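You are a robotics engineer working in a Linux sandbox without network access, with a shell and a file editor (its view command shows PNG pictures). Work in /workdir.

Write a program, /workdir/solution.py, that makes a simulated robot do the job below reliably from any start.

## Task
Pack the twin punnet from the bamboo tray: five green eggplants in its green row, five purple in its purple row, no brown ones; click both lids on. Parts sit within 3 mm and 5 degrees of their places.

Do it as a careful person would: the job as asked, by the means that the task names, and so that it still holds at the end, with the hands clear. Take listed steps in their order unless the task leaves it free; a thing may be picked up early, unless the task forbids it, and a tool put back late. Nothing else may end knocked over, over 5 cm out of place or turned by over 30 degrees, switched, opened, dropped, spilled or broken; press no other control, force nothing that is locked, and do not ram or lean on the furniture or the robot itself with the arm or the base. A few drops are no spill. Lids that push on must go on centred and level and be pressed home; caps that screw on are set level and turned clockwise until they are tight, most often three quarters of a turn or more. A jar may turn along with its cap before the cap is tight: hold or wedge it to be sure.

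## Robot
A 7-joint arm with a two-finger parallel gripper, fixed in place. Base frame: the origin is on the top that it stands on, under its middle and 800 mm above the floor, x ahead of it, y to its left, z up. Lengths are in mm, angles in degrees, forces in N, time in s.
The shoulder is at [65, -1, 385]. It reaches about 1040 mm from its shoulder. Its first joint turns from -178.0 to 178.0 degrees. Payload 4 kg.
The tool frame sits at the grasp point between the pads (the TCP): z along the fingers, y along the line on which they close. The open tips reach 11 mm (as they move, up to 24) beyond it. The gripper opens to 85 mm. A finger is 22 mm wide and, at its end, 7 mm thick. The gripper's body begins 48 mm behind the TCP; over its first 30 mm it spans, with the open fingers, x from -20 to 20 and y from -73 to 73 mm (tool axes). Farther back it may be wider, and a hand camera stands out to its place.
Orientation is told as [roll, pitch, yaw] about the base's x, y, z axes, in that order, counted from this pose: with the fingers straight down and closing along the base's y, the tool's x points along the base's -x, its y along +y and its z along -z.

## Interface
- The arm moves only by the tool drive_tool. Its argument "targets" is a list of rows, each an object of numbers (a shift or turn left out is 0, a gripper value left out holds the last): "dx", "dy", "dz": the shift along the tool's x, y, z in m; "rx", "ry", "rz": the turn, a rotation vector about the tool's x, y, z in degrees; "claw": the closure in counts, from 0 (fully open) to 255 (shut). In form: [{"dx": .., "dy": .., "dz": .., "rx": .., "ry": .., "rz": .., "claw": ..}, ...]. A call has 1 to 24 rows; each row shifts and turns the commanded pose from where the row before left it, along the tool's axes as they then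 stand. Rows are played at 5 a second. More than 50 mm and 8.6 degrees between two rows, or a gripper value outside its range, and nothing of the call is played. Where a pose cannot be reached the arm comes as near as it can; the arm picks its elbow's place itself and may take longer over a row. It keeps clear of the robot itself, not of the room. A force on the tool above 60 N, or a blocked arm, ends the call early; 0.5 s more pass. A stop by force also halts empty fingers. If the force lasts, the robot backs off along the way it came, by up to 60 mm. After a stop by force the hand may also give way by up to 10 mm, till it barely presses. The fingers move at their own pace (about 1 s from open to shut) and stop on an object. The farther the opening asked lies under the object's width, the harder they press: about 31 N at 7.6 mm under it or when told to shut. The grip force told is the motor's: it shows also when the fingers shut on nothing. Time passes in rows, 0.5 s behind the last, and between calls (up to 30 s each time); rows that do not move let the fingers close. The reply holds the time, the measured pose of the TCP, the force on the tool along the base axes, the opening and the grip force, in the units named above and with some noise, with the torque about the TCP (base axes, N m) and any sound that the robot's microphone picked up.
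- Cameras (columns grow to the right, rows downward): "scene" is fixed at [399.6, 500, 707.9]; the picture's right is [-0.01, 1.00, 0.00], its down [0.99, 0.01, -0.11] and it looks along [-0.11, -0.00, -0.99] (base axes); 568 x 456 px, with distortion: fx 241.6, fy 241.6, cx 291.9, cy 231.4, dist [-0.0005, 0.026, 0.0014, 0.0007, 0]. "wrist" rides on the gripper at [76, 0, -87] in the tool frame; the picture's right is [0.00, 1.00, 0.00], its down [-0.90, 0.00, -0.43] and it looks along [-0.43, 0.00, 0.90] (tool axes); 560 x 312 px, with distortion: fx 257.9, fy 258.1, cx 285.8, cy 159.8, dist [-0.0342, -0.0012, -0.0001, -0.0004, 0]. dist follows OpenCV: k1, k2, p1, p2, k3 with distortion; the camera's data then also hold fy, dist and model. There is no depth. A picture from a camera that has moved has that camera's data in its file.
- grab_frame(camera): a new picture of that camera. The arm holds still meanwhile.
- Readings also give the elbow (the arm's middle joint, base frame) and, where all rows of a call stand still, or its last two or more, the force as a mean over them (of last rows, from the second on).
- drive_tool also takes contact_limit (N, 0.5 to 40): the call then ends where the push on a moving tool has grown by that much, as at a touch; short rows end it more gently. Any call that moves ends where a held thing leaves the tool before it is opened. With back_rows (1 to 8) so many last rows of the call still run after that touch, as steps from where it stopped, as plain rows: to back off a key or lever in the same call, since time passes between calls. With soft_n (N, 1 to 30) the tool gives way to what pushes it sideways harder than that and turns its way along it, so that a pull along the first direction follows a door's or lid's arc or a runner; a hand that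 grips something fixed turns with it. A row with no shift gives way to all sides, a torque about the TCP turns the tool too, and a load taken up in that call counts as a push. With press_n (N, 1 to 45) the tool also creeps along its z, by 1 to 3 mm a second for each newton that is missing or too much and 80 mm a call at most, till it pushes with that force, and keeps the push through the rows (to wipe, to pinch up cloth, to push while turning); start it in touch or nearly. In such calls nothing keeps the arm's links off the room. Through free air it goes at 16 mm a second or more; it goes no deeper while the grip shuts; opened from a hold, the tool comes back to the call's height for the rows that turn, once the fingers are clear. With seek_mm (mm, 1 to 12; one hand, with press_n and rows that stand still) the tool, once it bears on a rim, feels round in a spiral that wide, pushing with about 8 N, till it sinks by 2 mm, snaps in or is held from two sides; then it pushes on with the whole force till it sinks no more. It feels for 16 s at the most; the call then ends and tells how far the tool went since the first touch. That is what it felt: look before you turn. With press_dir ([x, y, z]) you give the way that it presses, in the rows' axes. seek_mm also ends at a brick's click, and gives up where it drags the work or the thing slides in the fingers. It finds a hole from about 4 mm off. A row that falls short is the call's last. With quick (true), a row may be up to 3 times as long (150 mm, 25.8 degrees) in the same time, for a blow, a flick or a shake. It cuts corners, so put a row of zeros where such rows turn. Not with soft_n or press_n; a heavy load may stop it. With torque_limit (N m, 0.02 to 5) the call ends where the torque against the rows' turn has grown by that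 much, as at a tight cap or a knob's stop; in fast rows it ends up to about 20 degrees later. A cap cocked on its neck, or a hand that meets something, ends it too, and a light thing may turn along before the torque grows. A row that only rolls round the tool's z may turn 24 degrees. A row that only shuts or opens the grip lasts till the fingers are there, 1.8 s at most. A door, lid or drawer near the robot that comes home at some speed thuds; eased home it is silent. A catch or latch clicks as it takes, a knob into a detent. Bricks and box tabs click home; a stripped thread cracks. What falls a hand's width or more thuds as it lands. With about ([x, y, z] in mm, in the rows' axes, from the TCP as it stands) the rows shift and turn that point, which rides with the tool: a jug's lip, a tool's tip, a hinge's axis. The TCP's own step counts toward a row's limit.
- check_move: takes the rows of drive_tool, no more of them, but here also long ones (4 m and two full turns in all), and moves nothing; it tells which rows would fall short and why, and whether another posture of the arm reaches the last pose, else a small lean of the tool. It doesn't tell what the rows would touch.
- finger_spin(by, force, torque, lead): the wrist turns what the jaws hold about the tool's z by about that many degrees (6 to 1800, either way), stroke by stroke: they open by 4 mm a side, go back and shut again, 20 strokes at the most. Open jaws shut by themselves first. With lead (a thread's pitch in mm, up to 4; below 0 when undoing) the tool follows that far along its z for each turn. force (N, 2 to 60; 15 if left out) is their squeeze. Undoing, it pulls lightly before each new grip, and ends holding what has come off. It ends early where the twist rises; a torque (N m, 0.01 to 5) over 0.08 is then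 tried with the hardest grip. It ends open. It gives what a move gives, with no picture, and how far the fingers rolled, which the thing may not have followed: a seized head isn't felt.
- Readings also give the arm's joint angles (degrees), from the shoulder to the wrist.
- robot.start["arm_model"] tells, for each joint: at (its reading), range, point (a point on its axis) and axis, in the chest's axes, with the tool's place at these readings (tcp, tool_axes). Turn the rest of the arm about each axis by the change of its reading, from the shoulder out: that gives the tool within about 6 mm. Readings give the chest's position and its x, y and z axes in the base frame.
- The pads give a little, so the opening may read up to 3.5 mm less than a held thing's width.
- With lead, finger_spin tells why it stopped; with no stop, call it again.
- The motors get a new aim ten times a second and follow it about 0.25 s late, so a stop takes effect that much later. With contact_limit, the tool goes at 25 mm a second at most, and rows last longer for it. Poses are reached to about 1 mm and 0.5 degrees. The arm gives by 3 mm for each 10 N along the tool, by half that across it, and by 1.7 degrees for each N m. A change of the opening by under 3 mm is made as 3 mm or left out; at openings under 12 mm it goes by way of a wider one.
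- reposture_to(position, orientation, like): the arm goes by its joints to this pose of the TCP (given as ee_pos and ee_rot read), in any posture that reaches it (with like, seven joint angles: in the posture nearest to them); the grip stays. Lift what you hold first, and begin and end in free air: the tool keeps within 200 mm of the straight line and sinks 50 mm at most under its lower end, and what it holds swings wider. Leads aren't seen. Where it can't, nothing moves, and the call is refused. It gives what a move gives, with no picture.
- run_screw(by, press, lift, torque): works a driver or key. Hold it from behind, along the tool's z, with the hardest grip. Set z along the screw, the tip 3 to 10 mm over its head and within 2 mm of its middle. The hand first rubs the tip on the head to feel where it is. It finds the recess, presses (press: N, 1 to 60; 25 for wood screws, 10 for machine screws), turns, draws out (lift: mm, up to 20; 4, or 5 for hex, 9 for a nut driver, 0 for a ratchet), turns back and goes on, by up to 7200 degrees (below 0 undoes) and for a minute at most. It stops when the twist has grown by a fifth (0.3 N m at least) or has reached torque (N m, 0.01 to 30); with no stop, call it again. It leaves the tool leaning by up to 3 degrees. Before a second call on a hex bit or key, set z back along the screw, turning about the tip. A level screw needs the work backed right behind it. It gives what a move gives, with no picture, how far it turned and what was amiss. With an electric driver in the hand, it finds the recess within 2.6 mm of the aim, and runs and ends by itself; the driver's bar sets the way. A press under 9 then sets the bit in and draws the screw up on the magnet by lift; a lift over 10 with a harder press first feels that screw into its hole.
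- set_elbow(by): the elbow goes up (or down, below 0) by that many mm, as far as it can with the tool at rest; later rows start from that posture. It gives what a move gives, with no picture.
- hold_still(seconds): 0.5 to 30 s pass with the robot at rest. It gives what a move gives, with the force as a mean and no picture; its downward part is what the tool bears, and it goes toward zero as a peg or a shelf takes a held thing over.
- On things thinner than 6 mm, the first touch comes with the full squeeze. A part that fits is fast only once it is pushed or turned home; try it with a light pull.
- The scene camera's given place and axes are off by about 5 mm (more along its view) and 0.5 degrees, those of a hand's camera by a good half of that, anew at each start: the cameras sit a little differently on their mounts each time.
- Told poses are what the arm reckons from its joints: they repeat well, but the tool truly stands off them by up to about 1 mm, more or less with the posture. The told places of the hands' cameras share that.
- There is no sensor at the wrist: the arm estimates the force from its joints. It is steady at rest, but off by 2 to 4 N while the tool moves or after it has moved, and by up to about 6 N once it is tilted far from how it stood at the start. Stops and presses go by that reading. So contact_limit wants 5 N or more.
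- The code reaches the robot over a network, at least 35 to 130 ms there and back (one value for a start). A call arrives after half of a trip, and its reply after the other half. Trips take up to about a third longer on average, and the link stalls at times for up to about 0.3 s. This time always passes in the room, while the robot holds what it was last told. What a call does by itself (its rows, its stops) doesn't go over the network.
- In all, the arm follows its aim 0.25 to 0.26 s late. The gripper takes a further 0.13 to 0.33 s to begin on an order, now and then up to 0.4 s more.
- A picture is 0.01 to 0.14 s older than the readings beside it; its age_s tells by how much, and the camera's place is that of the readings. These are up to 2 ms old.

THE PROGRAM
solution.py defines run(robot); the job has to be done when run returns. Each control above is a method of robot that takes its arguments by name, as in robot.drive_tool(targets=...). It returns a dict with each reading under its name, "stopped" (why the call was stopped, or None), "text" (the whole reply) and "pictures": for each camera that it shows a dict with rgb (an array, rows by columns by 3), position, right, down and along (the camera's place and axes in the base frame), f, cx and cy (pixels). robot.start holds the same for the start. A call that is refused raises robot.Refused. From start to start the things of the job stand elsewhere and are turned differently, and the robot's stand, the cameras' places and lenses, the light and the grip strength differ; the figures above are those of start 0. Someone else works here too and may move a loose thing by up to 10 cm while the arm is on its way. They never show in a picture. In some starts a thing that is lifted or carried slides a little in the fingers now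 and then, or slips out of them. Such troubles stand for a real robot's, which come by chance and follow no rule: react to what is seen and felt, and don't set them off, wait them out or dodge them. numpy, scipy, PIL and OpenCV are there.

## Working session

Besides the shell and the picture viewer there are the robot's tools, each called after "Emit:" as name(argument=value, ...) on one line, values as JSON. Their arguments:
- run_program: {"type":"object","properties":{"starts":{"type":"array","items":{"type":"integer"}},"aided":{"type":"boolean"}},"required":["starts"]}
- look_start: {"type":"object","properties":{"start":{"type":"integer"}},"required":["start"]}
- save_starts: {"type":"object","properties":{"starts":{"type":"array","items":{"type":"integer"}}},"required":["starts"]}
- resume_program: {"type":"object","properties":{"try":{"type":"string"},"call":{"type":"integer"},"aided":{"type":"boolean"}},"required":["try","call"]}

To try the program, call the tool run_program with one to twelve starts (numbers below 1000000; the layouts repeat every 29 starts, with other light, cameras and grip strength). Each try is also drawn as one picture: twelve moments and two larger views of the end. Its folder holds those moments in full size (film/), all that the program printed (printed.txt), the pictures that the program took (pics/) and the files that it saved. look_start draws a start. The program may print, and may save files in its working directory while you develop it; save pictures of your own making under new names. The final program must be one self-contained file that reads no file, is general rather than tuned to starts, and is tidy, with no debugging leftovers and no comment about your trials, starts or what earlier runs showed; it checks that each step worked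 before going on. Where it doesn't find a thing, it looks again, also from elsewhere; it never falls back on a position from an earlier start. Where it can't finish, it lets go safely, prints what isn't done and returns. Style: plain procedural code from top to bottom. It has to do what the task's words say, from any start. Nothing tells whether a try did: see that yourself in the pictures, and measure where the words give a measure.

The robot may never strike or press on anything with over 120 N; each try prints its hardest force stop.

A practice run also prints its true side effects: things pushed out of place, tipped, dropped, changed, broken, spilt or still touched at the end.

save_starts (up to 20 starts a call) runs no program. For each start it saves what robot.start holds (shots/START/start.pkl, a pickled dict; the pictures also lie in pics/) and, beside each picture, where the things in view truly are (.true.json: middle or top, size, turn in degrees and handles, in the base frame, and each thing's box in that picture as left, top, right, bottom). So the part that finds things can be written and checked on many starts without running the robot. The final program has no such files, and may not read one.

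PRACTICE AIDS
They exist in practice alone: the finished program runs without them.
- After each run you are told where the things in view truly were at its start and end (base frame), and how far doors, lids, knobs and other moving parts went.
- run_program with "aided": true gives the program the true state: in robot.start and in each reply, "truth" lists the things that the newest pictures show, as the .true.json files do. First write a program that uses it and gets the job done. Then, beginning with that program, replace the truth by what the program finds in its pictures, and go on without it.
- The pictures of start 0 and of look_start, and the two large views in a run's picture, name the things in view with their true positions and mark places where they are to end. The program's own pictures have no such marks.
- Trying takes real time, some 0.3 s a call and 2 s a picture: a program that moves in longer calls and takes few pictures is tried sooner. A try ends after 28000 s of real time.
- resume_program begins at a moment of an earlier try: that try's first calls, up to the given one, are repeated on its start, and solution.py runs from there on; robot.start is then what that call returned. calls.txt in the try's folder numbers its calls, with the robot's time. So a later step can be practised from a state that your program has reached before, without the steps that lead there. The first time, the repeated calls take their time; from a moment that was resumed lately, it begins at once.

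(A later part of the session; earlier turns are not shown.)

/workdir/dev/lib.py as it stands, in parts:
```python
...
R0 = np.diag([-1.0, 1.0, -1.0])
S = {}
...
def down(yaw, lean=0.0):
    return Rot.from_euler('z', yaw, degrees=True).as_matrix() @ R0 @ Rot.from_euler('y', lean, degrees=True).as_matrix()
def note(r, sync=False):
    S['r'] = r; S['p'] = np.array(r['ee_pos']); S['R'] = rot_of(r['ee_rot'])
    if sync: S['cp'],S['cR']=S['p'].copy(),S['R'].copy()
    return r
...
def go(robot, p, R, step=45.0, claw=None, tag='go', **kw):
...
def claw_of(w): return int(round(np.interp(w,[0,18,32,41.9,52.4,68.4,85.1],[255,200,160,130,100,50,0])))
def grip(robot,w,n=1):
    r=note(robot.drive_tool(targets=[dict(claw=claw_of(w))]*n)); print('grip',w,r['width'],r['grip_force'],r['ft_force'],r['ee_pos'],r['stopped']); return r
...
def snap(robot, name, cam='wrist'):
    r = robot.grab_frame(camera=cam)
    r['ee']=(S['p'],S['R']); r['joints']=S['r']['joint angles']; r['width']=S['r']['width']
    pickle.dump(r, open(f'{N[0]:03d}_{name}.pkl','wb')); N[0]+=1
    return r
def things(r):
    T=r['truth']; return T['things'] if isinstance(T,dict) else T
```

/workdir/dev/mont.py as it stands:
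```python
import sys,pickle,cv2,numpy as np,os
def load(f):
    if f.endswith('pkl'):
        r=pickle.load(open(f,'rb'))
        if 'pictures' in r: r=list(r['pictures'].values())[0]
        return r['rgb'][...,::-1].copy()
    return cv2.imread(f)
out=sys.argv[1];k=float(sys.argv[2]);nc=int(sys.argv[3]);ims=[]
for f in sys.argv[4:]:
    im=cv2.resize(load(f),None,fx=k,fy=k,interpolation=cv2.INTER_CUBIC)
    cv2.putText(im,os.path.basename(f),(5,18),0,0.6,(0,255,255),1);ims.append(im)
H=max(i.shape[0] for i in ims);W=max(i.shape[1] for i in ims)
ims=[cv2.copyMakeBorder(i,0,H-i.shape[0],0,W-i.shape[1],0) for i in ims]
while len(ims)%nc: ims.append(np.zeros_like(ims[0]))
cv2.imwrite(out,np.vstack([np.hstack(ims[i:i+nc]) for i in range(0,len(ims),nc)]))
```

View /workdir/dev/a.png

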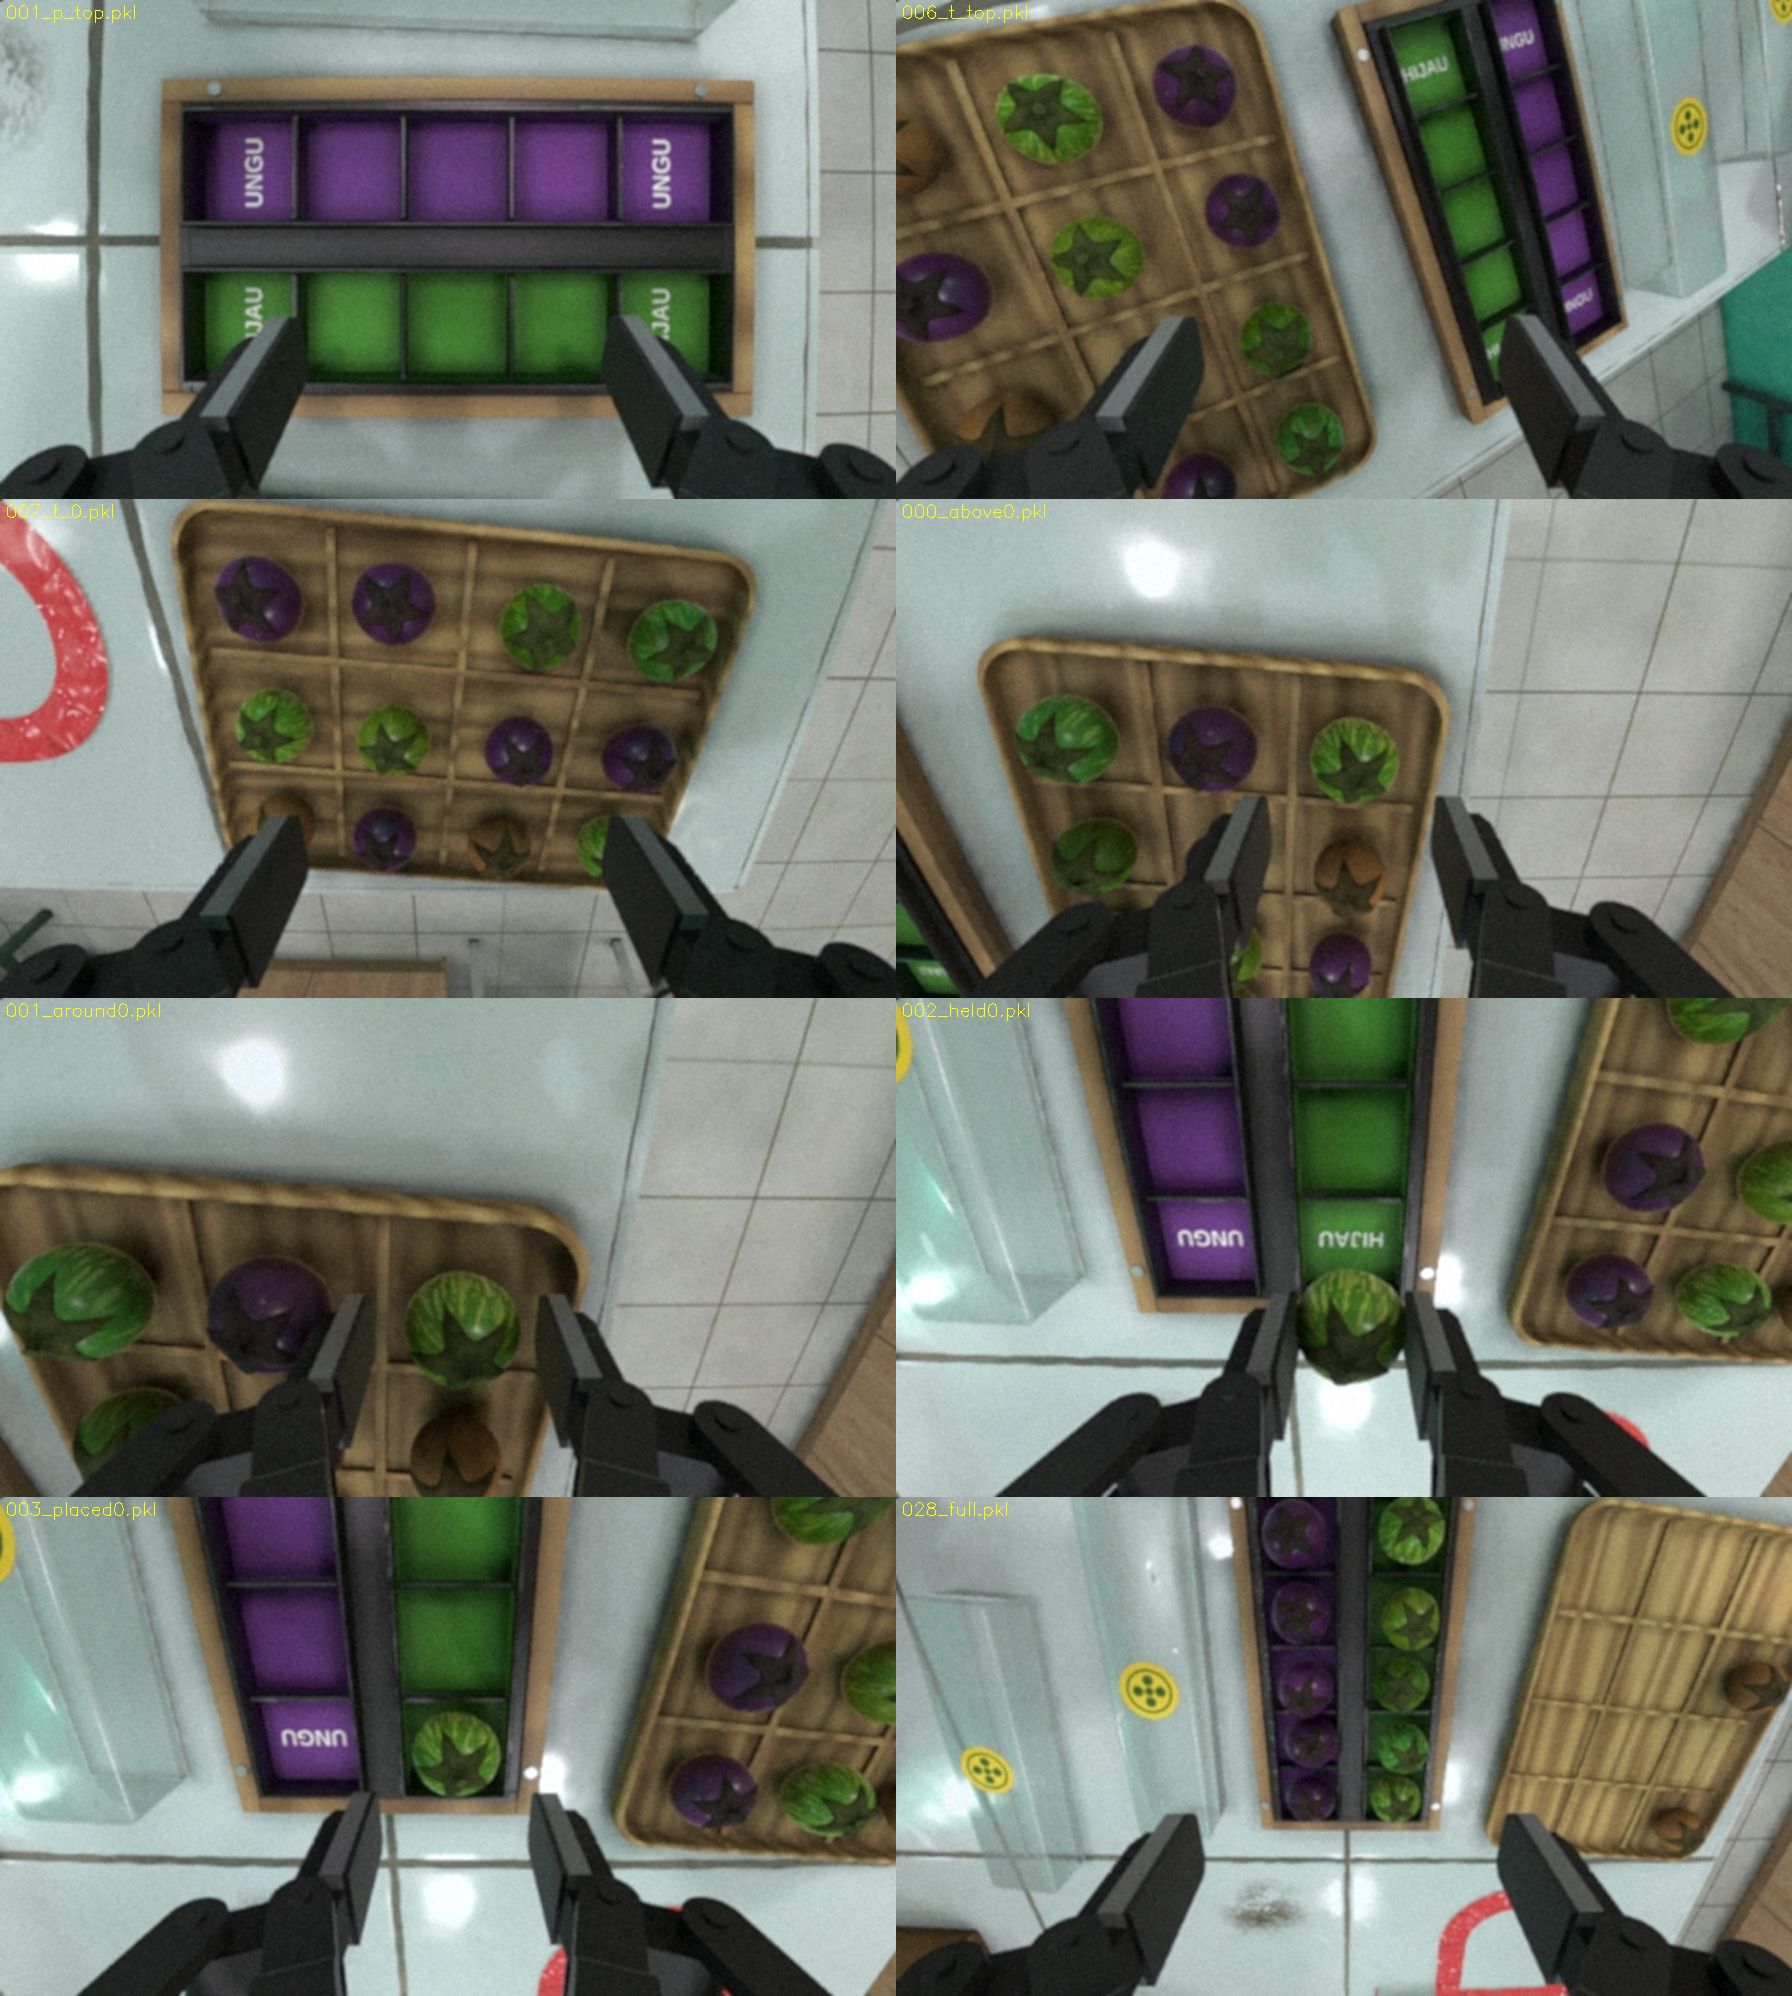

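```bash
cd /workdir/runs; grep -E '^\[|^grip [0-3]|^set|^down' 006_start11/printed.txt | cut -c1-170 | tail -75; cat 007_start11/printed.txt | grep -vE '^(joint|elbow|chest|ft_torque|clock)' | cut -c1-200
```

```text
grip 34 33.7 0.1 [0.0, 0.6, 0.6] [513.7, 197.6, 69.6] None
[513.2, 197.7, 22.7] [1.19, -1.83, 0.94]
[513.2, 197.9, 23.8] [0.63, 0.77, 0.46]
[513.2, 197.8, 24.6] [0.99, -0.74, 0.03]
[513.2, 197.7, 25.4] [-0.51, -1.3, 0.43]
[513.3, 197.9, 26.8] [-0.63, -0.47, 1.27]
[513.5, 197.1, 19.9] [0.51, -0.53, 1.22]
[513.6, 197.1, 21.0] [0.02, -0.41, 1.11]
[513.5, 197.1, 22.1] [-0.16, -0.42, 1.61]
[513.5, 197.0, 22.7] [-0.77, -0.1, 2.5]
[513.4, 197.2, 23.6] [0.3, 0.8, 0.88]
grip 34 33.7 0.2 [-1.3, 0.2, 1.2] [295.5, 417.8, 69.4] None
[295.0, 417.1, 40.6] [-0.52, 0.05, 0.63]
[295.1, 417.3, 41.5] [0.0, 0.84, 0.34]
[294.9, 417.5, 42.7] [0.57, -0.38, 0.33]
[294.9, 417.5, 43.4] [0.13, -1.29, 0.02]
[294.8, 417.2, 44.2] [0.74, 0.62, -0.6]
down [531. 568.  40.] err [-1.9 -0.9 -1. ] [0.3 0.2 0. ] t 53.5 F [0.3, 0.0, 1.3] w 49.7 0.0 
grip 30 33.1 6.8 [-0.4, 0.4, 2.2] [529.4, 566.9, 39.5] None
[([461.0, 294.0, 80.0], 2, 7.0)] [461.02 293.82   0.  ]
set [461.  293.8  50. ] err [ 0.58 -0.22 -0.7 ] [-0.4  0.2  0.2] t 61.8 F [-0.2, 0.1, -0.8] w 33.1 6.7 
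[([461.0, 294.0, 31.0], 3, 6.0, [11.0, 52.0])] [461.02 293.82   0.  ]
down [488. 533.  40.] err [-0.7  0.5 -1.3] [-0.3  0.1  0.2] t 68.7 F [-1.1, -0.3, -0.1] w 49.7 0.1 
grip 30 33.1 6.8 [-1.3, -0.4, 0.0] [487.3, 533.5, 38.5] None
[([420.0, 250.0, 80.0], 3, 145.0)] [417.18 249.98   0.  ]
set [417.2 250.   50. ] err [ 1.12  1.42 -0.8 ] [-0.4  0.2  0.3] t 75.7 F [0.0, -0.6, -0.9] w 33.1 7.6 
[([419.0, 251.0, 31.0], 3, 145.0, [11.0, 52.0])] [417.18 249.98   0.  ]
down [446. 495.  40.] err [-0.4  0.8 -0.9] [-0.3  0.1  0.2] t 83.8 F [-0.5, -0.7, -0.1] w 49.7 0.0 
grip 26 32.0 13.4 [0.3, -1.3, -0.1] [445.6, 495.6, 38.7] None
[([432.0, 324.0, 80.0], 3, -29.0)] [430.97 323.87   0.  ]
set [431.  323.9  50. ] err [ 0.93  0.73 -1.1 ] [-0.3  0.2  0.3] t 90.3 F [-1.1, -0.2, 0.7] w 32.0 13.7 
[([436.0, 325.0, 31.0], 12, -30.0, [7.0, 56.0])] [430.97 323.87   0.  ]
down [527. 489.  40.] err [-0.3  0.8 -1.7] [-0.3  0.1  0.2] t 97.1 F [0.8, 0.9, 1.0] w 49.1 0.1 
grip 26 34.0 14.9 [-0.1, 0.4, -0.3] [526.1, 490.2, 38.5] None
[([389.0, 279.0, 80.0], 4, 41.0)] [387.13 280.03   0.  ]
set [387.1 280.   50. ] err [-0.03  0.47 -1.2 ] [-0.3  0.2  0.2] t 104.1 F [0.8, -0.5, 0.2] w 34.0 13.7 
[([389.0, 284.0, 31.0], 10, 41.0, [8.0, 55.0])] [387.13 280.03   0.  ]
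down [483. 451.  40.] err [-0.9  1.3 -1.6] [-0.3  0.2  0.2] t 110.6 F [-1.5, 0.2, 0.1] w 49.7 0.1 
grip 0 32.0 24.2 [-1.4, 0.2, 0.8] [482.2, 452.2, 38.7] None
[([402.0, 355.0, 79.0], 2, 33.0)] [400.92 353.92   0.  ]
set [400.9 353.9  50. ] err [-0.42  0.58 -1.5 ] [-0.3  0.2  0.2] t 117.9 F [0.3, 0.5, -0.6] w 32.0 23.4 
[([401.0, 353.0, 31.0], 8, 32.0, [9.0, 54.0])] [400.92 353.92   0.  ]
down [612. 477.  40.] err [-0.3  1.6 -0.9] [-0.2  0.1  0.2] t 126.6 F [0.5, 0.4, 1.7] w 49.7 0.1 
grip 0 32.8 23.6 [-1.1, 1.1, 2.3] [611.5, 478.6, 38.0] None
[([358.0, 310.0, 80.0], 4, -109.0)] [357.08 310.08   0.  ]
set [357.1 310.1  50. ] err [ 0.22  0.12 -1.6 ] [-0.2  0.2  0.3] t 133.6 F [0.7, 0.1, 0.5] w 32.8 23.8 
[([362.0, 309.0, 31.0], 12, -109.0, [7.0, 56.0])] [357.08 310.08   0.  ]
down [566. 442.  40.] err [ 0.6  1.3 -2.3] [-0.2  0.1  0.2] t 140.3 F [0.7, -0.9, 1.0] w 49.1 0.0 
grip 32 33.1 2.9 [-0.2, -1.5, 0.7] [565.6, 444.0, 37.6] None
[([373.0, 384.0, 80.0], 4, -56.0)] [370.87 383.97   0.  ]
set [370.9 384.   50. ] err [ 0.33  0.53 -1.5 ] [-0.2  0.2  0.2] t 146.0 F [-1.7, 0.0, 2.5] w 33.1 2.2 
[([377.0, 384.0, 31.0], 12, -57.0, [7.0, 56.0])] [370.87 383.97   0.  ]
down [519. 402.  40.] err [ 0.3  1.8 -2.6] [-0.2  0.2  0.2] t 152.1 F [-0.1, -1.0, 1.0] w 49.7 0.0 
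grip 32 33.7 3.5 [-0.1, -1.0, 1.1] [519.2, 403.6, 37.6] None
[([328.0, 339.0, 80.0], 5, 117.0)] [327.03 340.13   0.  ]
set [327.  340.1  50. ] err [ 0.47  0.77 -1.3 ] [-0.2  0.3  0.3] t 157.6 F [0.1, -2.1, 2.2] w 33.7 2.7 
[([329.0, 341.0, 31.0], 3, 116.0, [11.0, 52.0])] [327.03 340.13   0.  ]
down [600. 398.  40.] err [-0.2  1.9 -1.8] [-0.2  0.1  0.2] t 165.8 F [1.1, -0.2, 0.9] w 50.0 0.0 
grip 30 33.1 6.7 [0.1, 0.2, 1.0] [599.8, 399.7, 38.3] None
[([343.0, 414.0, 79.0], 2, -168.0)] [340.82 414.02   0.  ]
set [340.8 414.   50. ] err [ 0.48 -0.12 -1.8 ] [-0.3  0.2  0.3] t 173.4 F [0.8, -1.3, 1.9] w 33.7 6.8 
[([340.0, 417.0, 31.0], 16, -166.0, [6.0, 56.0])] [340.82 414.02   0.  ]
down [557. 361.  40.] err [ 0.6  1.1 -1.9] [-0.2  0.2  0.2] t 181.2 F [-0.2, 0.6, 2.2] w 49.7 0.1 
grip 30 34.4 8.8 [-0.3, 0.4, 1.9] [557.3, 362.2, 37.8] None
[([297.0, 370.0, 80.0], 8, -140.0)] [296.98 370.18   0.  ]
set [297.  370.2  50. ] err [ 0.22 -0.28 -1.5 ] [-0.3  0.1  0.2] t 187.1 F [-0.8, -0.2, 0.9] w 34.0 8.2 
[([298.0, 369.0, 31.0], 3, -140.0, [11.0, 52.0])] [296.98 370.18   0.  ]
go [379.  332.3 150. ] err [ 0.8 -0.7 -0.6] [0.  0.1 0.1] t 194.8 F [1.9, -2.0, -0.2] w 84.8 0.1 []
go [379.  332.3 155. ] err [-0.3  0.5  0.5] [0.  0.1 0.1] t 195.7 F [1.0, -0.3, 0.4] w 84.8 0.1 []
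go [379.  332.3 160. ] err [ 0.7 -0.4  0.1] [0.1 0.1 0.1] t 196.5 F [1.2, 1.7, 1.2] w 84.8 0.1 []
go [379.  332.3 165. ] err [0.  0.1 0.5] [0.1 0.1 0.1] t 197.4 F [0.0, -0.3, -0.2] w 84.8 0.0 []
go [294. 244. 160.] err [ 0.  -0.3  0. ] [ 0.2 -0.2 -0.1] t 198.8 F [1.4, 0.6, 2.4] w 84.8 0.1 []
go [294. 244. 110.] err [ 0.1  0.1 -0.2] [ 0.  -0.1 -0. ] t 199.9 F [0.1, 0.5, 1.7] w 84.8 0.2 []
go [294. 244.  80.] err [-0.3  0.1  0.3] [ 0.  -0.2 -0.1] t 201.4 F [-0.5, -0.7, 0.6] w 68.0 0.0 []
go [294. 244.  49.] err [-0.5  0.  -0.3] [ 0.  -0.1 -0.1] t 202.8 F [0.9, -0.9, 1.1] w 68.0 0.1 []
grip 45 47.2 4.9 [1.2, -0.2, 3.6] [293.6, 244.4, 49.7] None
[([294.0, 245.0, 21.0], 0, -137.0, [0.0, 41.0]), ([245.0, 116.0, 21.0], 0, -142.0, [0.0, 41.0]), ([380.0, 332.0, 18.0], 0, -135.0, [9.0, 26.0])]
go [294. 244. 110.] err [-0.1 -0.1 -0.3] [ 0.1 -0.1 -0.1] t 206.0 F [-0.7, -1.4, 0.6] w 47.2 4.9 []
go [400.9 354.2 110. ] err [0.08 0.08 0.  ] [-0.2  0.1 -0. ] t 208.0 F [-0.8, -0.7, -0.5] w 47.2 4.6 []
[([401.0, 355.0, 81.0], 0, -135.0, [60.0, 102.0]), ([245.0, 116.0, 21.0], 0, -142.0, [0.0, 41.0]), ([380.0, 332.0, 18.0], 0, -135.0, [9.0, 26.0])]
[400.92 354.22   0.  ]
go [400.9 354.2  85. ] err [-0.32  0.78 -0.4 ] [-0.1  0.   0. ] t 209.4 F [0.7, 0.9, 1.9] w 52.4 15.6 []
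[([401.0, 355.0, 57.0], 0, -135.0, [36.0, 78.0]), ([245.0, 116.0, 21.0], 0, -142.0, [0.0, 41.0]), ([380.0, 332.0, 18.0], 0, -135.0, [9.0, 26.0])]
go [400.9 354.2  78. ] err [-0.02  0.48 -0.2 ] [-0.2  0.   0. ] t 210.4 F [1.1, 0.2, 1.0] w 52.7 17.7 []
go [400.9 354.2  76. ] err [-0.12  0.48 -0.3 ] [-0.1  0.   0.1] t 211.3 F [1.4, -0.4, 1.3] w 52.7 17.8 []
go [400.9 354.2  74. ] err [-0.22  0.48 -0.5 ] [-0.1  0.   0.1] t 212.1 F [0.2, 0.7, -0.2] w 52.7 18.0 []
go [400.9 354.2  72. ] err [-0.22  0.58  0.5 ] [-0.1  0.   0.1] t 212.9 F [0.9, 0.0, -0.6] w 52.7 17.9 []
go [400.9 354.2  70. ] err [0.08 0.68 1.5 ] [-0.1  0.   0.1] t 213.8 F [0.0, -1.8, 3.7] w 52.7 17.5 []
go [400.9 354.2  68. ] err [0.18 0.58 3.4 ] [0.  0.  0.1] t 214.6 F [0.0, -1.5, 6.4] w 52.7 18.1 []
go [400.9 354.2  66. ] err [0.38 0.68 5.3 ] [-0.  -0.1  0. ] t 215.4 F [-0.9, -1.9, 10.0] w 52.7 17.5 []
go [400.9 354.2  64. ] err [0.38 0.18 6.3 ] [-0.1  0.   0. ] t 216.3 F [-3.3, -3.4, 14.2] w 52.7 17.7 ['heard: snap']
go [400.9 354.2  62. ] err [0.48 0.28 8.3 ] [-0.2 -0.1  0. ] t 217.1 F [-4.8, -4.9, 18.3] w 52.7 18.3 []
go [400.9 354.2  60. ] err [0.28 0.38 8.1 ] [-0.2 -0.1  0. ] t 219.0 F [-3.7, -4.1, 17.5] w 52.7 22.7 []
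ee_pos: [401.2, 354.6, 68.1]
ee_rot: [-0.2, 0.1, -45.0]
ft_force: [-3.7, -4.1, 17.5]
width: 52.7
grip_force: 22.7
[([402.0, 355.0, 39.0], 0, -135.0, [18.0, 59.0]), ([245.0, 116.0, 21.0], 0, -142.0, [0.0, 41.0]), ([380.0, 333.0, 17.0], 0, -135.0, [9.0, 26.0])]
go [400.9 354.2  68.6] err [ 0.18  0.28 -0.2 ] [-0.1 -0.1  0. ] t 220.0 F [-0.2, -0.7, 1.4] w 52.7 21.6 []
grip 57 56.3 0.2 [0.2, -0.3, 0.8] [401.1, 354.5, 68.3] None
go [400.9 354.2 110. ] err [ 0.38 -0.12  0.1 ] [-0.1 -0.1  0. ] t 223.5 F [0.3, -0.5, -0.4] w 56.3 0.1 []
[([402.0, 354.0, 39.0], 0, -135.0, [18.0, 59.0]), ([245.0, 116.0, 21.0], 0, -142.0, [0.0, 41.0]), ([380.0, 333.0, 18.0], 0, -135.0, [9.0, 26.0])]
grip 20 20.3 0.1 [0.2, -0.6, -0.4] [401.4, 354.1, 109.9] None
go [400.9 354.2  90. ] err [-0.12 -0.42  0.6 ] [-0.2 -0.1  0. ] t 225.9 F [-0.5, -2.5, 1.4] w 20.3 0.2 []
go [400.9 354.2  70. ] err [ 0.98  0.58 11.6 ] [-0.1 -0.2 -0.1] t 228.7 F [-1.9, -5.8, 24.5] w 22.0 3.3 []
ee_pos: [401.9, 354.8, 81.6]
ee_rot: [-0.1, 0.2, -45.1]
ft_force: [-1.9, -5.8, 24.5]
width: 22.0
grip_force: 3.3
STOP stopped in row 1: the held thing left the tool; the commanded pose is now the measured one
go [400.9 354.2 110. ] err [-0.32  0.08 -0.3 ] [-0.1 -0.1  0. ] t 229.7 F [1.2, -0.8, -0.9] w 20.3 0.1 []
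[([402.0, 354.0, 39.0], 0, -135.0, [18.0, 59.0]), ([245.0, 116.0, 21.0], 0, -142.0, [0.0, 41.0]), ([380.0, 333.0, 18.0], 0, -135.0, [9.0, 26.0])]
go [245. 116. 160.] err [ 0.2 -0.1  1.1] [0.  0.  0.3] t 236.0 F [0.2, 0.8, 1.6] w 85.1 0.0 []
go [245. 116. 110.] err [ 1.4  0.4 42.5] [-0.5 -0.1 -0.1] t 238.3 F [1.2, -1.0, 0.6] w 85.1 0.1 []
go [245. 116.  80.] err [ 1.9  1.3 62.4] [-0.5 -0.1  0. ] t 239.8 F [0.8, -0.9, -0.1] w 68.4 0.2 []
go [245. 116.  49.] err [ 3.4  2.5 81.6] [-1.1 -0.4 -0.1] t 241.0 F [-0.8, -0.1, -0.5] w 68.4 0.1 []
grip 45 44.5 0.1 [-0.8, -0.1, -0.5] [248.5, 118.5, 130.6] None
[([402.0, 354.0, 39.0], 0, -135.0, [18.0, 59.0]), ([245.0, 116.0, 21.0], 0, -142.0, [0.0, 41.0]), ([380.0, 333.0, 18.0], 0, -135.0, [9.0, 26.0])]
go [245. 116. 110.] err [ 3.4  2.  56.9] [-0.7 -0.2  0. ] t 243.8 F [1.7, -1.4, 0.5] w 44.5 0.0 []
go [357.1 310.4 110. ] err [ 2.02  1.12 37.4 ] [-1.  -0.2  0.1] t 246.1 F [0.2, -0.7, 1.2] w 44.5 0.1 []
[([402.0, 354.0, 39.0], 0, -135.0, [18.0, 59.0]), ([245.0, 116.0, 21.0], 0, -142.0, [0.0, 41.0]), ([380.0, 333.0, 18.0], 0, -135.0, [9.0, 26.0])]
[357.08 310.38   0.  ]
go [357.1 310.4  85. ] err [ 1.62  0.42 26.4 ] [-0.4 -0.2  0. ] t 247.6 F [-0.4, -0.5, 0.8] w 44.5 0.1 []
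[([402.0, 354.0, 39.0], 0, -135.0, [18.0, 59.0]), ([245.0, 116.0, 21.0], 0, -142.0, [0.0, 41.0]), ([380.0, 333.0, 18.0], 0, -135.0, [9.0, 26.0])]
go [357.1 310.4  78. ] err [ 1.02  0.42 18.7 ] [-0.4 -0.3  0. ] t 249.0 F [-1.1, -1.0, 0.9] w 44.5 0.1 []
go [357.1 310.4  76. ] err [ 0.82  0.12 18.4 ] [-0.3 -0.3  0. ] t 249.8 F [0.8, 0.2, 1.2] w 44.5 0.0 []
go [357.1 310.4  74. ] err [ 1.12  0.42 19.  ] [-0.3 -0.3  0. ] t 250.7 F [0.9, -0.8, 0.1] w 44.5 0.1 []
go [357.1 310.4  72. ] err [ 1.12  0.32 18.7 ] [-0.3 -0.3  0. ] t 251.5 F [0.1, 0.1, -1.2] w 44.5 0.0 []
go [357.1 310.4  70. ] err [ 1.12  0.52 18.9 ] [-0.3 -0.3  0. ] t 252.3 F [-0.5, 0.2, -0.5] w 44.5 0.0 []
go [357.1 310.4  68. ] err [ 1.02  0.42 18.8 ] [-0.3 -0.3  0. ] t 253.2 F [0.6, 1.1, 1.5] w 44.5 0.1 []
go [357.1 310.4  66. ] err [ 1.02  0.32 18.5 ] [-0.4 -0.3  0. ] t 254.0 F [1.4, -0.2, 1.3] w 44.5 0.1 []
go [357.1 310.4  64. ] err [ 0.72  0.32 18.5 ] [-0.4 -0.3  0. ] t 254.8 F [1.3, 0.2, 1.7] w 44.5 0.2 []
go [357.1 310.4  62. ] err [ 1.02  0.42 18.4 ] [-0.4 -0.3  0. ] t 255.7 F [0.0, -1.3, 0.3] w 44.5 0.1 []
go [357.1 310.4  60. ] err [ 1.02  0.72 19.3 ] [-0.3 -0.3  0. ] t 256.5 F [0.2, -1.9, 0.3] w 44.5 0.0 []
ee_pos: [358.1, 311.1, 79.3]
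ee_rot: [-0.3, 0.3, -45.0]
ft_force: [0.2, -1.9, 0.3]
width: 44.5
grip_force: 0.0
[([402.0, 354.0, 39.0], 0, -135.0, [18.0, 59.0]), ([245.0, 116.0, 21.0], 0, -142.0, [0.0, 41.0]), ([380.0, 333.0, 18.0], 0, -135.0, [9.0, 26.0])]
go [357.1 310.4  79.8] err [ 0.72  0.62 19.1 ] [-0.3 -0.3  0. ] t 257.5 F [0.2, -0.5, 0.5] w 44.5 0.1 []
grip 57 56.3 0.0 [0.3, 0.9, 0.1] [357.9, 310.8, 98.6] None
go [357.1 310.4 110. ] err [ 0.82  0.72 12.9 ] [-0.1  0.2 -0. ] t 260.4 F [-0.3, -0.2, -0.1] w 56.3 0.0 []
[([402.0, 354.0, 39.0], 0, -135.0, [18.0, 59.0]), ([245.0, 116.0, 21.0], 0, -142.0, [0.0, 41.0]), ([380.0, 333.0, 18.0], 0, -135.0, [9.0, 26.0])]
grip 20 20.3 0.0 [-0.7, -0.7, 0.2] [357.4, 310.5, 123.3] None
go [357.1 310.4  90. ] err [-0.18 -0.28  8.7 ] [-0.3  0.2 -0. ] t 263.0 F [0.6, -1.4, 1.5] w 20.3 0.1 []
go [357.1 310.4  70. ] err [0.42 0.02 6.3 ] [-0.2  0.2 -0. ] t 266.0 F [0.7, 0.1, 0.4] w 20.3 0.1 []
ee_pos: [357.5, 310.4, 76.3]
ee_rot: [-0.2, -0.2, -45.0]
ft_force: [0.7, 0.1, 0.4]
width: 20.3
grip_force: 0.1
go [357.1 310.4 110. ] err [ 0.72 -0.18  6.8 ] [-0.1  0.2 -0. ] t 266.9 F [0.2, -1.0, -0.3] w 20.3 0.1 []
[([402.0, 354.0, 39.0], 0, -135.0, [18.0, 59.0]), ([245.0, 116.0, 21.0], 0, -142.0, [0.0, 41.0]), ([380.0, 333.0, 18.0], 0, -135.0, [9.0, 26.0])]
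go [379.  332.3 200. ] err [ 0.  -0.3  4.4] [-0.1  0.1  0.1] t 268.8 F [-0.1, -0.2, -0.7] w 85.1 0.0 []
go [396.7 350.  120. ] err [0.42 0.22 3.1 ] [ 0.  -0.   0.1] t 272.0 F [-0.8, -0.6, 0.2] w 85.1 0.0 []
```

```bash
cd /workdir/runs; python3 ../dev/mont.py ../dev/a.png 1.6 2 007_start11/00{0,1,3,4,6,8}*.pkl 007_start11/01{8,9}*.pkl
```

```text
(no output)
```

View /workdir/dev/a.png

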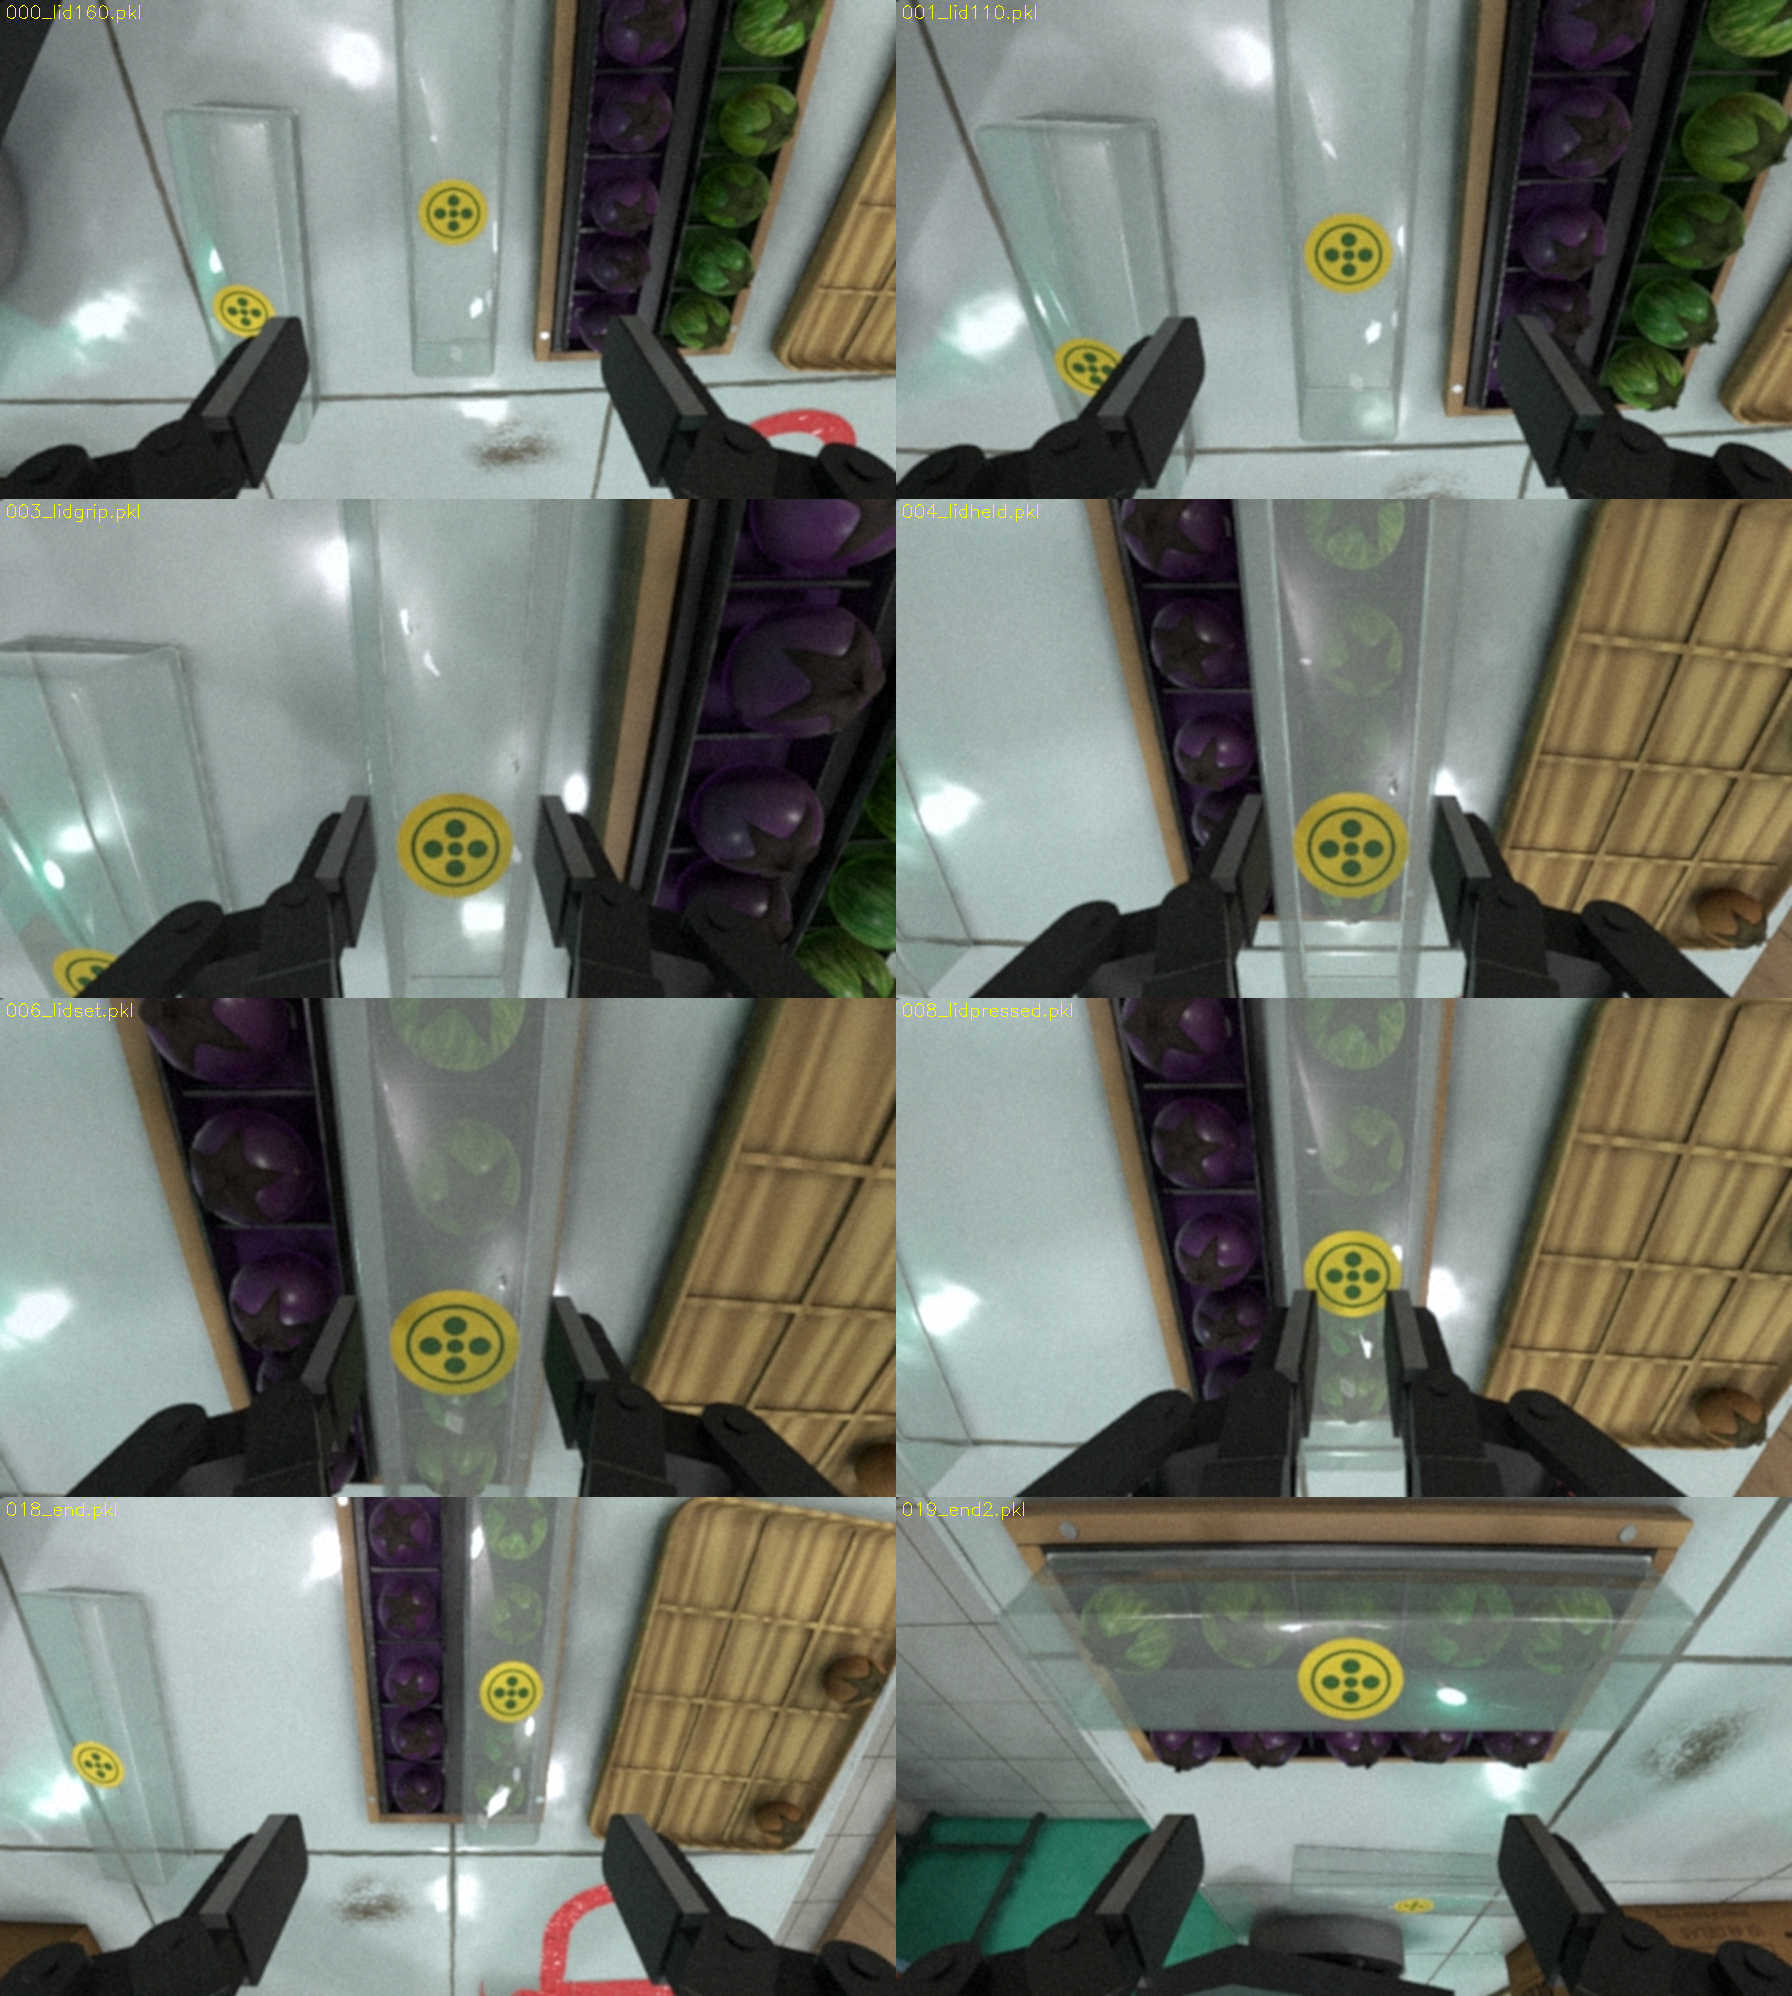

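```bash
cd /workdir; cat > dev/ex6.py <<'E'
def run(robot):
    note(robot.start,True); S['cR']=R0.copy()
    T = things(robot.start)
    pun = [t for t in T if t['name']=='twin punnet'][0]
    eggs=[t for t in T if t['name']=='trimmed eggplant']
    lids=[t for t in T if t['name']=='punnet lid']
    c = np.array(pun['centre']); az = (pun['yaw']+180+180)%360-180
    ex=np.array([np.cos(np.radians(az)),np.sin(np.radians(az)),0]);ey=np.array([-ex[1],ex[0],0]);Z=np.array([0,0,1.])
    c[2]=0
    r=note(robot.reposture_to(position=[c[0],c[1],200.], orientation=[0,0,az-90], like=[az,35,0,95,0,50,90]),True)
    R=down(az-90)
    S['cp'],S['cR']=c+200*Z,R
    cnt={1:0,-1:0}
    def near(r,q): return [ (t['centre'],t.get('tilt'),t.get('yaw'),t.get('foot_top_z')) for t in things(r) if 'egg' in t['name'] and np.linalg.norm(np.array(t['centre'][:2])-q[:2])<15]
    for i,e in enumerate(eggs):
        zp=[41,42,43,44,45][i%5]
        p=np.array(e['centre']);p[2]=0
        go(robot,p+75*Z,R,claw=claw_of(48))
        go(robot,p+zp*Z,R,step=15,tag='down')
        grip(robot,28,2)
        snap(robot,f'grip{i}')
        go(robot,p+90*Z,R,step=20,tag='lift')
        s=1 if i<5 else -1;q=c+s*31*ex+(cnt[s]-2)*42.5*ey;cnt[s]+=1
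        go(robot,q+90*Z,R)
        go(robot,q+(zp+12)*Z,R,step=15)
        r=snap(robot,f'held{i}')
        print('HELD',zp,near(r,q),q)
        for dz in (8,7,6,5,4):
            r=go(robot,q+(zp+dz)*Z,R,tag='set',contact_limit=40)
            if dz in(6,4):
                r=note(robot.hold_still(seconds=0.5));print('   mean',r['mean force'],r['ee_pos'])
            if i>=5 and dz==6: break
        grip(robot,38,2)
        grip(robot,44)
        go(robot,q+85*Z,R,step=10,tag='up')
        r=snap(robot,f'placed{i}')
        print('PLACED',near(r,q),q)
    go(robot,c+200*Z,R,claw=0); snap(robot,'full')
    def show(r): print([(t['centre'],t.get('tilt'),t.get('yaw'),t.get('foot_top_z')) for t in things(r) if 'punnet' in t['name']])
    lids.sort(key=lambda t:-np.hypot(*t['centre'][:2]))
    for t,s in zip(lids,(1,-1)):
        p=np.array(t['centre']);p[2]=0;Rl=down((t['yaw']-az+90)%180-90+az-90)
        go(robot,p+160*Z,Rl,claw=0); snap(robot,'lid160')
        go(robot,p+85*Z,Rl,claw=claw_of(68)); snap(robot,'lid85')
        go(robot,p+51*Z,Rl,step=15)
        grip(robot,45,2)
        show(snap(robot,'lidgrip'))
        go(robot,p+125*Z,Rl,step=15)
        q=c+s*31*ex
        go(robot,q+125*Z,R,step=30)
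        show(snap(robot,'lidheld'));print(q)
        go(robot,q+87*Z,R,step=10)
        show(snap(robot,'lidheld87'))
        for z in range(78,58,-2):
            r=go(robot,q+z*Z,R,contact_limit=40)
            if r['ft_force'][2]>16 or 'snap' in r['text']: break
        show(snap(robot,'lidset'))
        go(robot,[q[0],q[1],S['p'][2]+0.5],R,contact_limit=40)
        grip(robot,56,2)
        go(robot,q+110*Z,R,step=8)
        show(snap(robot,'lidleft'))
    go(robot,c+200*Z,R,claw=0); snap(robot,'end')
E
cat dev/lib.py dev/ex6.py > solution.py
```

```text
(no output)
```

Emit:
run_program(starts=[2], aided=true)

```text
start 2: the program ran to its end; ended at 245 s after 233 calls; force stops 0; side effects: none; picture: runs/009_start2/film.png
truly, at the start (base frame, mm): trimmed eggplant middle [767.0, 55.0, 24.0], turned -39.0 degrees; trimmed eggplant middle [712.0, 61.0, 24.0], turned 101.0 degrees; trimmed eggplant middle [655.0, 64.0, 24.0], turned -74.0 degrees; trimmed eggplant middle [708.0, 2.0, 24.0], turned -5.0 degrees; trimmed eggplant middle [650.0, 7.0, 24.0], turned -13.0 degrees; trimmed eggplant middle [760.0, -66.0, 24.0], turned -154.0 degrees; trimmed eggplant middle [703.0, -58.0, 24.0], turned -101.0 degrees; trimmed eggplant middle [641.0, -54.0, 24.0], turned 73.0 degrees; trimmed eggplant middle [695.0, -114.0, 24.0], turned 146.0 degrees; trimmed eggplant middle [639.0, -109.0, 24.0], turned 172.0 degrees; punnet lid middle [372.0, -58.0, 21.0], turned 180.0 degrees; punnet lid middle [273.0, -47.0, 21.0], turned 174.0 degrees; twin punnet middle [503.0, -33.0, 18.0], turned 180.0 degrees; spoiled eggplant middle [753.0, -121.0, 24.0], turned 123.0 degrees; bamboo tray middle [703.0, -29.0, 8.0], turned 175.0 degrees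; spoiled eggplant middle [766.0, -5.0, 24.0], turned 94.0 degrees
truly, at the end (base frame, mm): trimmed eggplant middle [534.0, -119.0, 31.0], turned -39.0 degrees; trimmed eggplant middle [535.0, -76.0, 31.0], turned 101.0 degrees; trimmed eggplant middle [534.0, -32.0, 31.0], turned -74.0 degrees; trimmed eggplant middle [534.0, 9.0, 31.0], turned -5.0 degrees; trimmed eggplant middle [535.0, 51.0, 31.0], turned -13.0 degrees; trimmed eggplant middle [470.0, -119.0, 31.0], turned -154.0 degrees; trimmed eggplant middle [473.0, -76.0, 31.0], turned -101.0 degrees; trimmed eggplant middle [472.0, -34.0, 31.0], turned 73.0 degrees; trimmed eggplant middle [473.0, 9.0, 31.0], turned 145.0 degrees; trimmed eggplant middle [472.0, 51.0, 31.0], turned 172.0 degrees; punnet lid middle [535.0, -33.0, 39.0], turned 180.0 degrees; punnet lid middle [273.0, -47.0, 21.0], turned 174.0 degrees; twin punnet middle [504.0, -33.0, 18.0], turned 180.0 degrees; bamboo tray middle [703.0, -29.0, 8.0], turned 175.0 degrees; spoiled eggplant middle [766.0, -5.0, 24.0], turned 94.0 degrees; spoiled eggplant middle [753.0, -121.0, 24.0], turned 123.0 degrees
F [-0.4, -0.1, -1.1] w 68.0 0.0 []
grip 45 45.1 0.1 [-0.4, -0.1, -1.0] [276.5, -48.4, 138.2] None
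[([535.0, -33.0, 39.0], 0, 180.0, [18.0, 59.0]), ([273.0, -47.0, 21.0], 0, 174.0, [0.0, 41.0]), ([504.0, -33.0, 18.0], 0, 180.0, [9.0, 26.0])]
go [273. -47. 125.] err [ 3.7 -0.7 61.1] [-0.6  0.1  0.1] t 227.9 F [-1.8, -0.1, -1.7] w 45.1 0.0 []
go [472. -33. 125.] err [ 2.5 -0.8 41.5] [-0.4 -0.3  0.1] t 229.8 F [-0.3, -0.7, -1.1] w 45.1 0.0 []
[([535.0, -33.0, 39.0], 0, 180.0, [18.0, 59.0]), ([273.0, -47.0, 21.0], 0, 174.0, [0.0, 41.0]), ([504.0, -33.0, 18.0], 0, 180.0, [9.0, 26.0])]
[472. -33.   0.]
go [472. -33.  87.] err [ 0.7 -0.6 28.8] [-0.2 -0.3  0.1] t 231.6 F [-0.7, 0.6, -0.1] w 45.1 0.2 []
[([535.0, -33.0, 39.0], 0, 180.0, [18.0, 59.0]), ([273.0, -47.0, 21.0], 0, 174.0, [0.0, 41.0]), ([504.0, -33.0, 18.0], 0, 180.0, [9.0, 26.0])]
go [472. -33.  78.] err [ 1.2  0.2 20.2] [-0.2 -0.3  0. ] t 232.9 F [-0.2, -0.8, 0.4] w 45.1 0.1 []
go [472. -33.  76.] err [ 1.2  0.  20.3] [-0.2 -0.3  0. ] t 233.7 F [-1.2, -0.5, 0.4] w 45.1 0.1 []
go [472. -33.  74.] err [ 1.   0.1 20.8] [-0.2 -0.3  0. ] t 234.4 F [-1.3, -0.2, 0.1] w 45.1 0.2 []
go [472. -33.  72.] err [ 1.4  0.1 20.1] [-0.2 -0.3  0. ] t 235.2 F [-0.4, 0.5, 0.2] w 45.1 0.1 []
go [472. -33.  70.] err [ 1.3  0.4 20.8] [-0.2 -0.3  0. ] t 235.9 F [0.1, -1.3, 0.3] w 45.1 0.1 []
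go [472. -33.  68.] err [ 1.   0.4 20.6] [-0.2 -0.3  0. ] t 236.7 F [-0.8, -1.1, 0.3] w 45.1 0.1 []
go [472. -33.  66.] err [ 0.9  0.3 20.4] [-0.2 -0.3  0. ] t 237.4 F [-0.4, -0.3, 0.0] w 45.1 0.1 []
go [472. -33.  64.] err [ 0.9  0.2 20.3] [-0.2 -0.3  0. ] t 238.2 F [-1.1, -0.6, 0.5] w 45.1 0.0 []
go [472. -33.  62.] err [ 0.8  0.4 20.4] [-0.2 -0.3  0. ] t 238.9 F [-0.7, -0.5, -0.1] w 45.1 0.1 []
go [472. -33.  60.] err [ 1.1  0.2 19.8] [-0.2 -0.3  0. ] t 239.7 F [-1.6, -0.5, 0.8] w 45.1 0.0 []
[([535.0, -33.0, 39.0], 0, 180.0, [18.0, 59.0]), ([273.0, -47.0, 21.0], 0, 174.0, [0.0, 41.0]), ([504.0, -33.0, 18.0], 0, 180.0, [9.0, 26.0])]
go [472.  -33.   80.3] err [ 0.8 -0.2 20.2] [-0.2 -0.3  0. ] t 241.1 F [-1.0, -1.5, -1.7] w 45.1 0.1 []
grip 56 55.1 0.0 [-1.0, -1.5, -1.7] [472.8, -33.1, 100.6] None
go [472. -33. 110.] err [ 1.  -0.1 20.5] [-0.2 -0.2  0. ] t 243.8 F [-1.2, -0.4, -1.9] w 55.1 0.0 []
[([535.0, -33.0, 39.0], 0, 180.0, [18.0, 59.0]), ([273.0, -47.0, 21.0], 0, 174.0, [0.0, 41.0]), ([504.0, -33.0, 18.0], 0, 180.0, [9.0, 26.0])]
go [503. -33. 200.] err [ 0.8 -0.1 14.1] [-0.2 -0.2  0. ] t 245.3 F [-0.7, -0.2, -1.3] w 85.3 0.0 []
```

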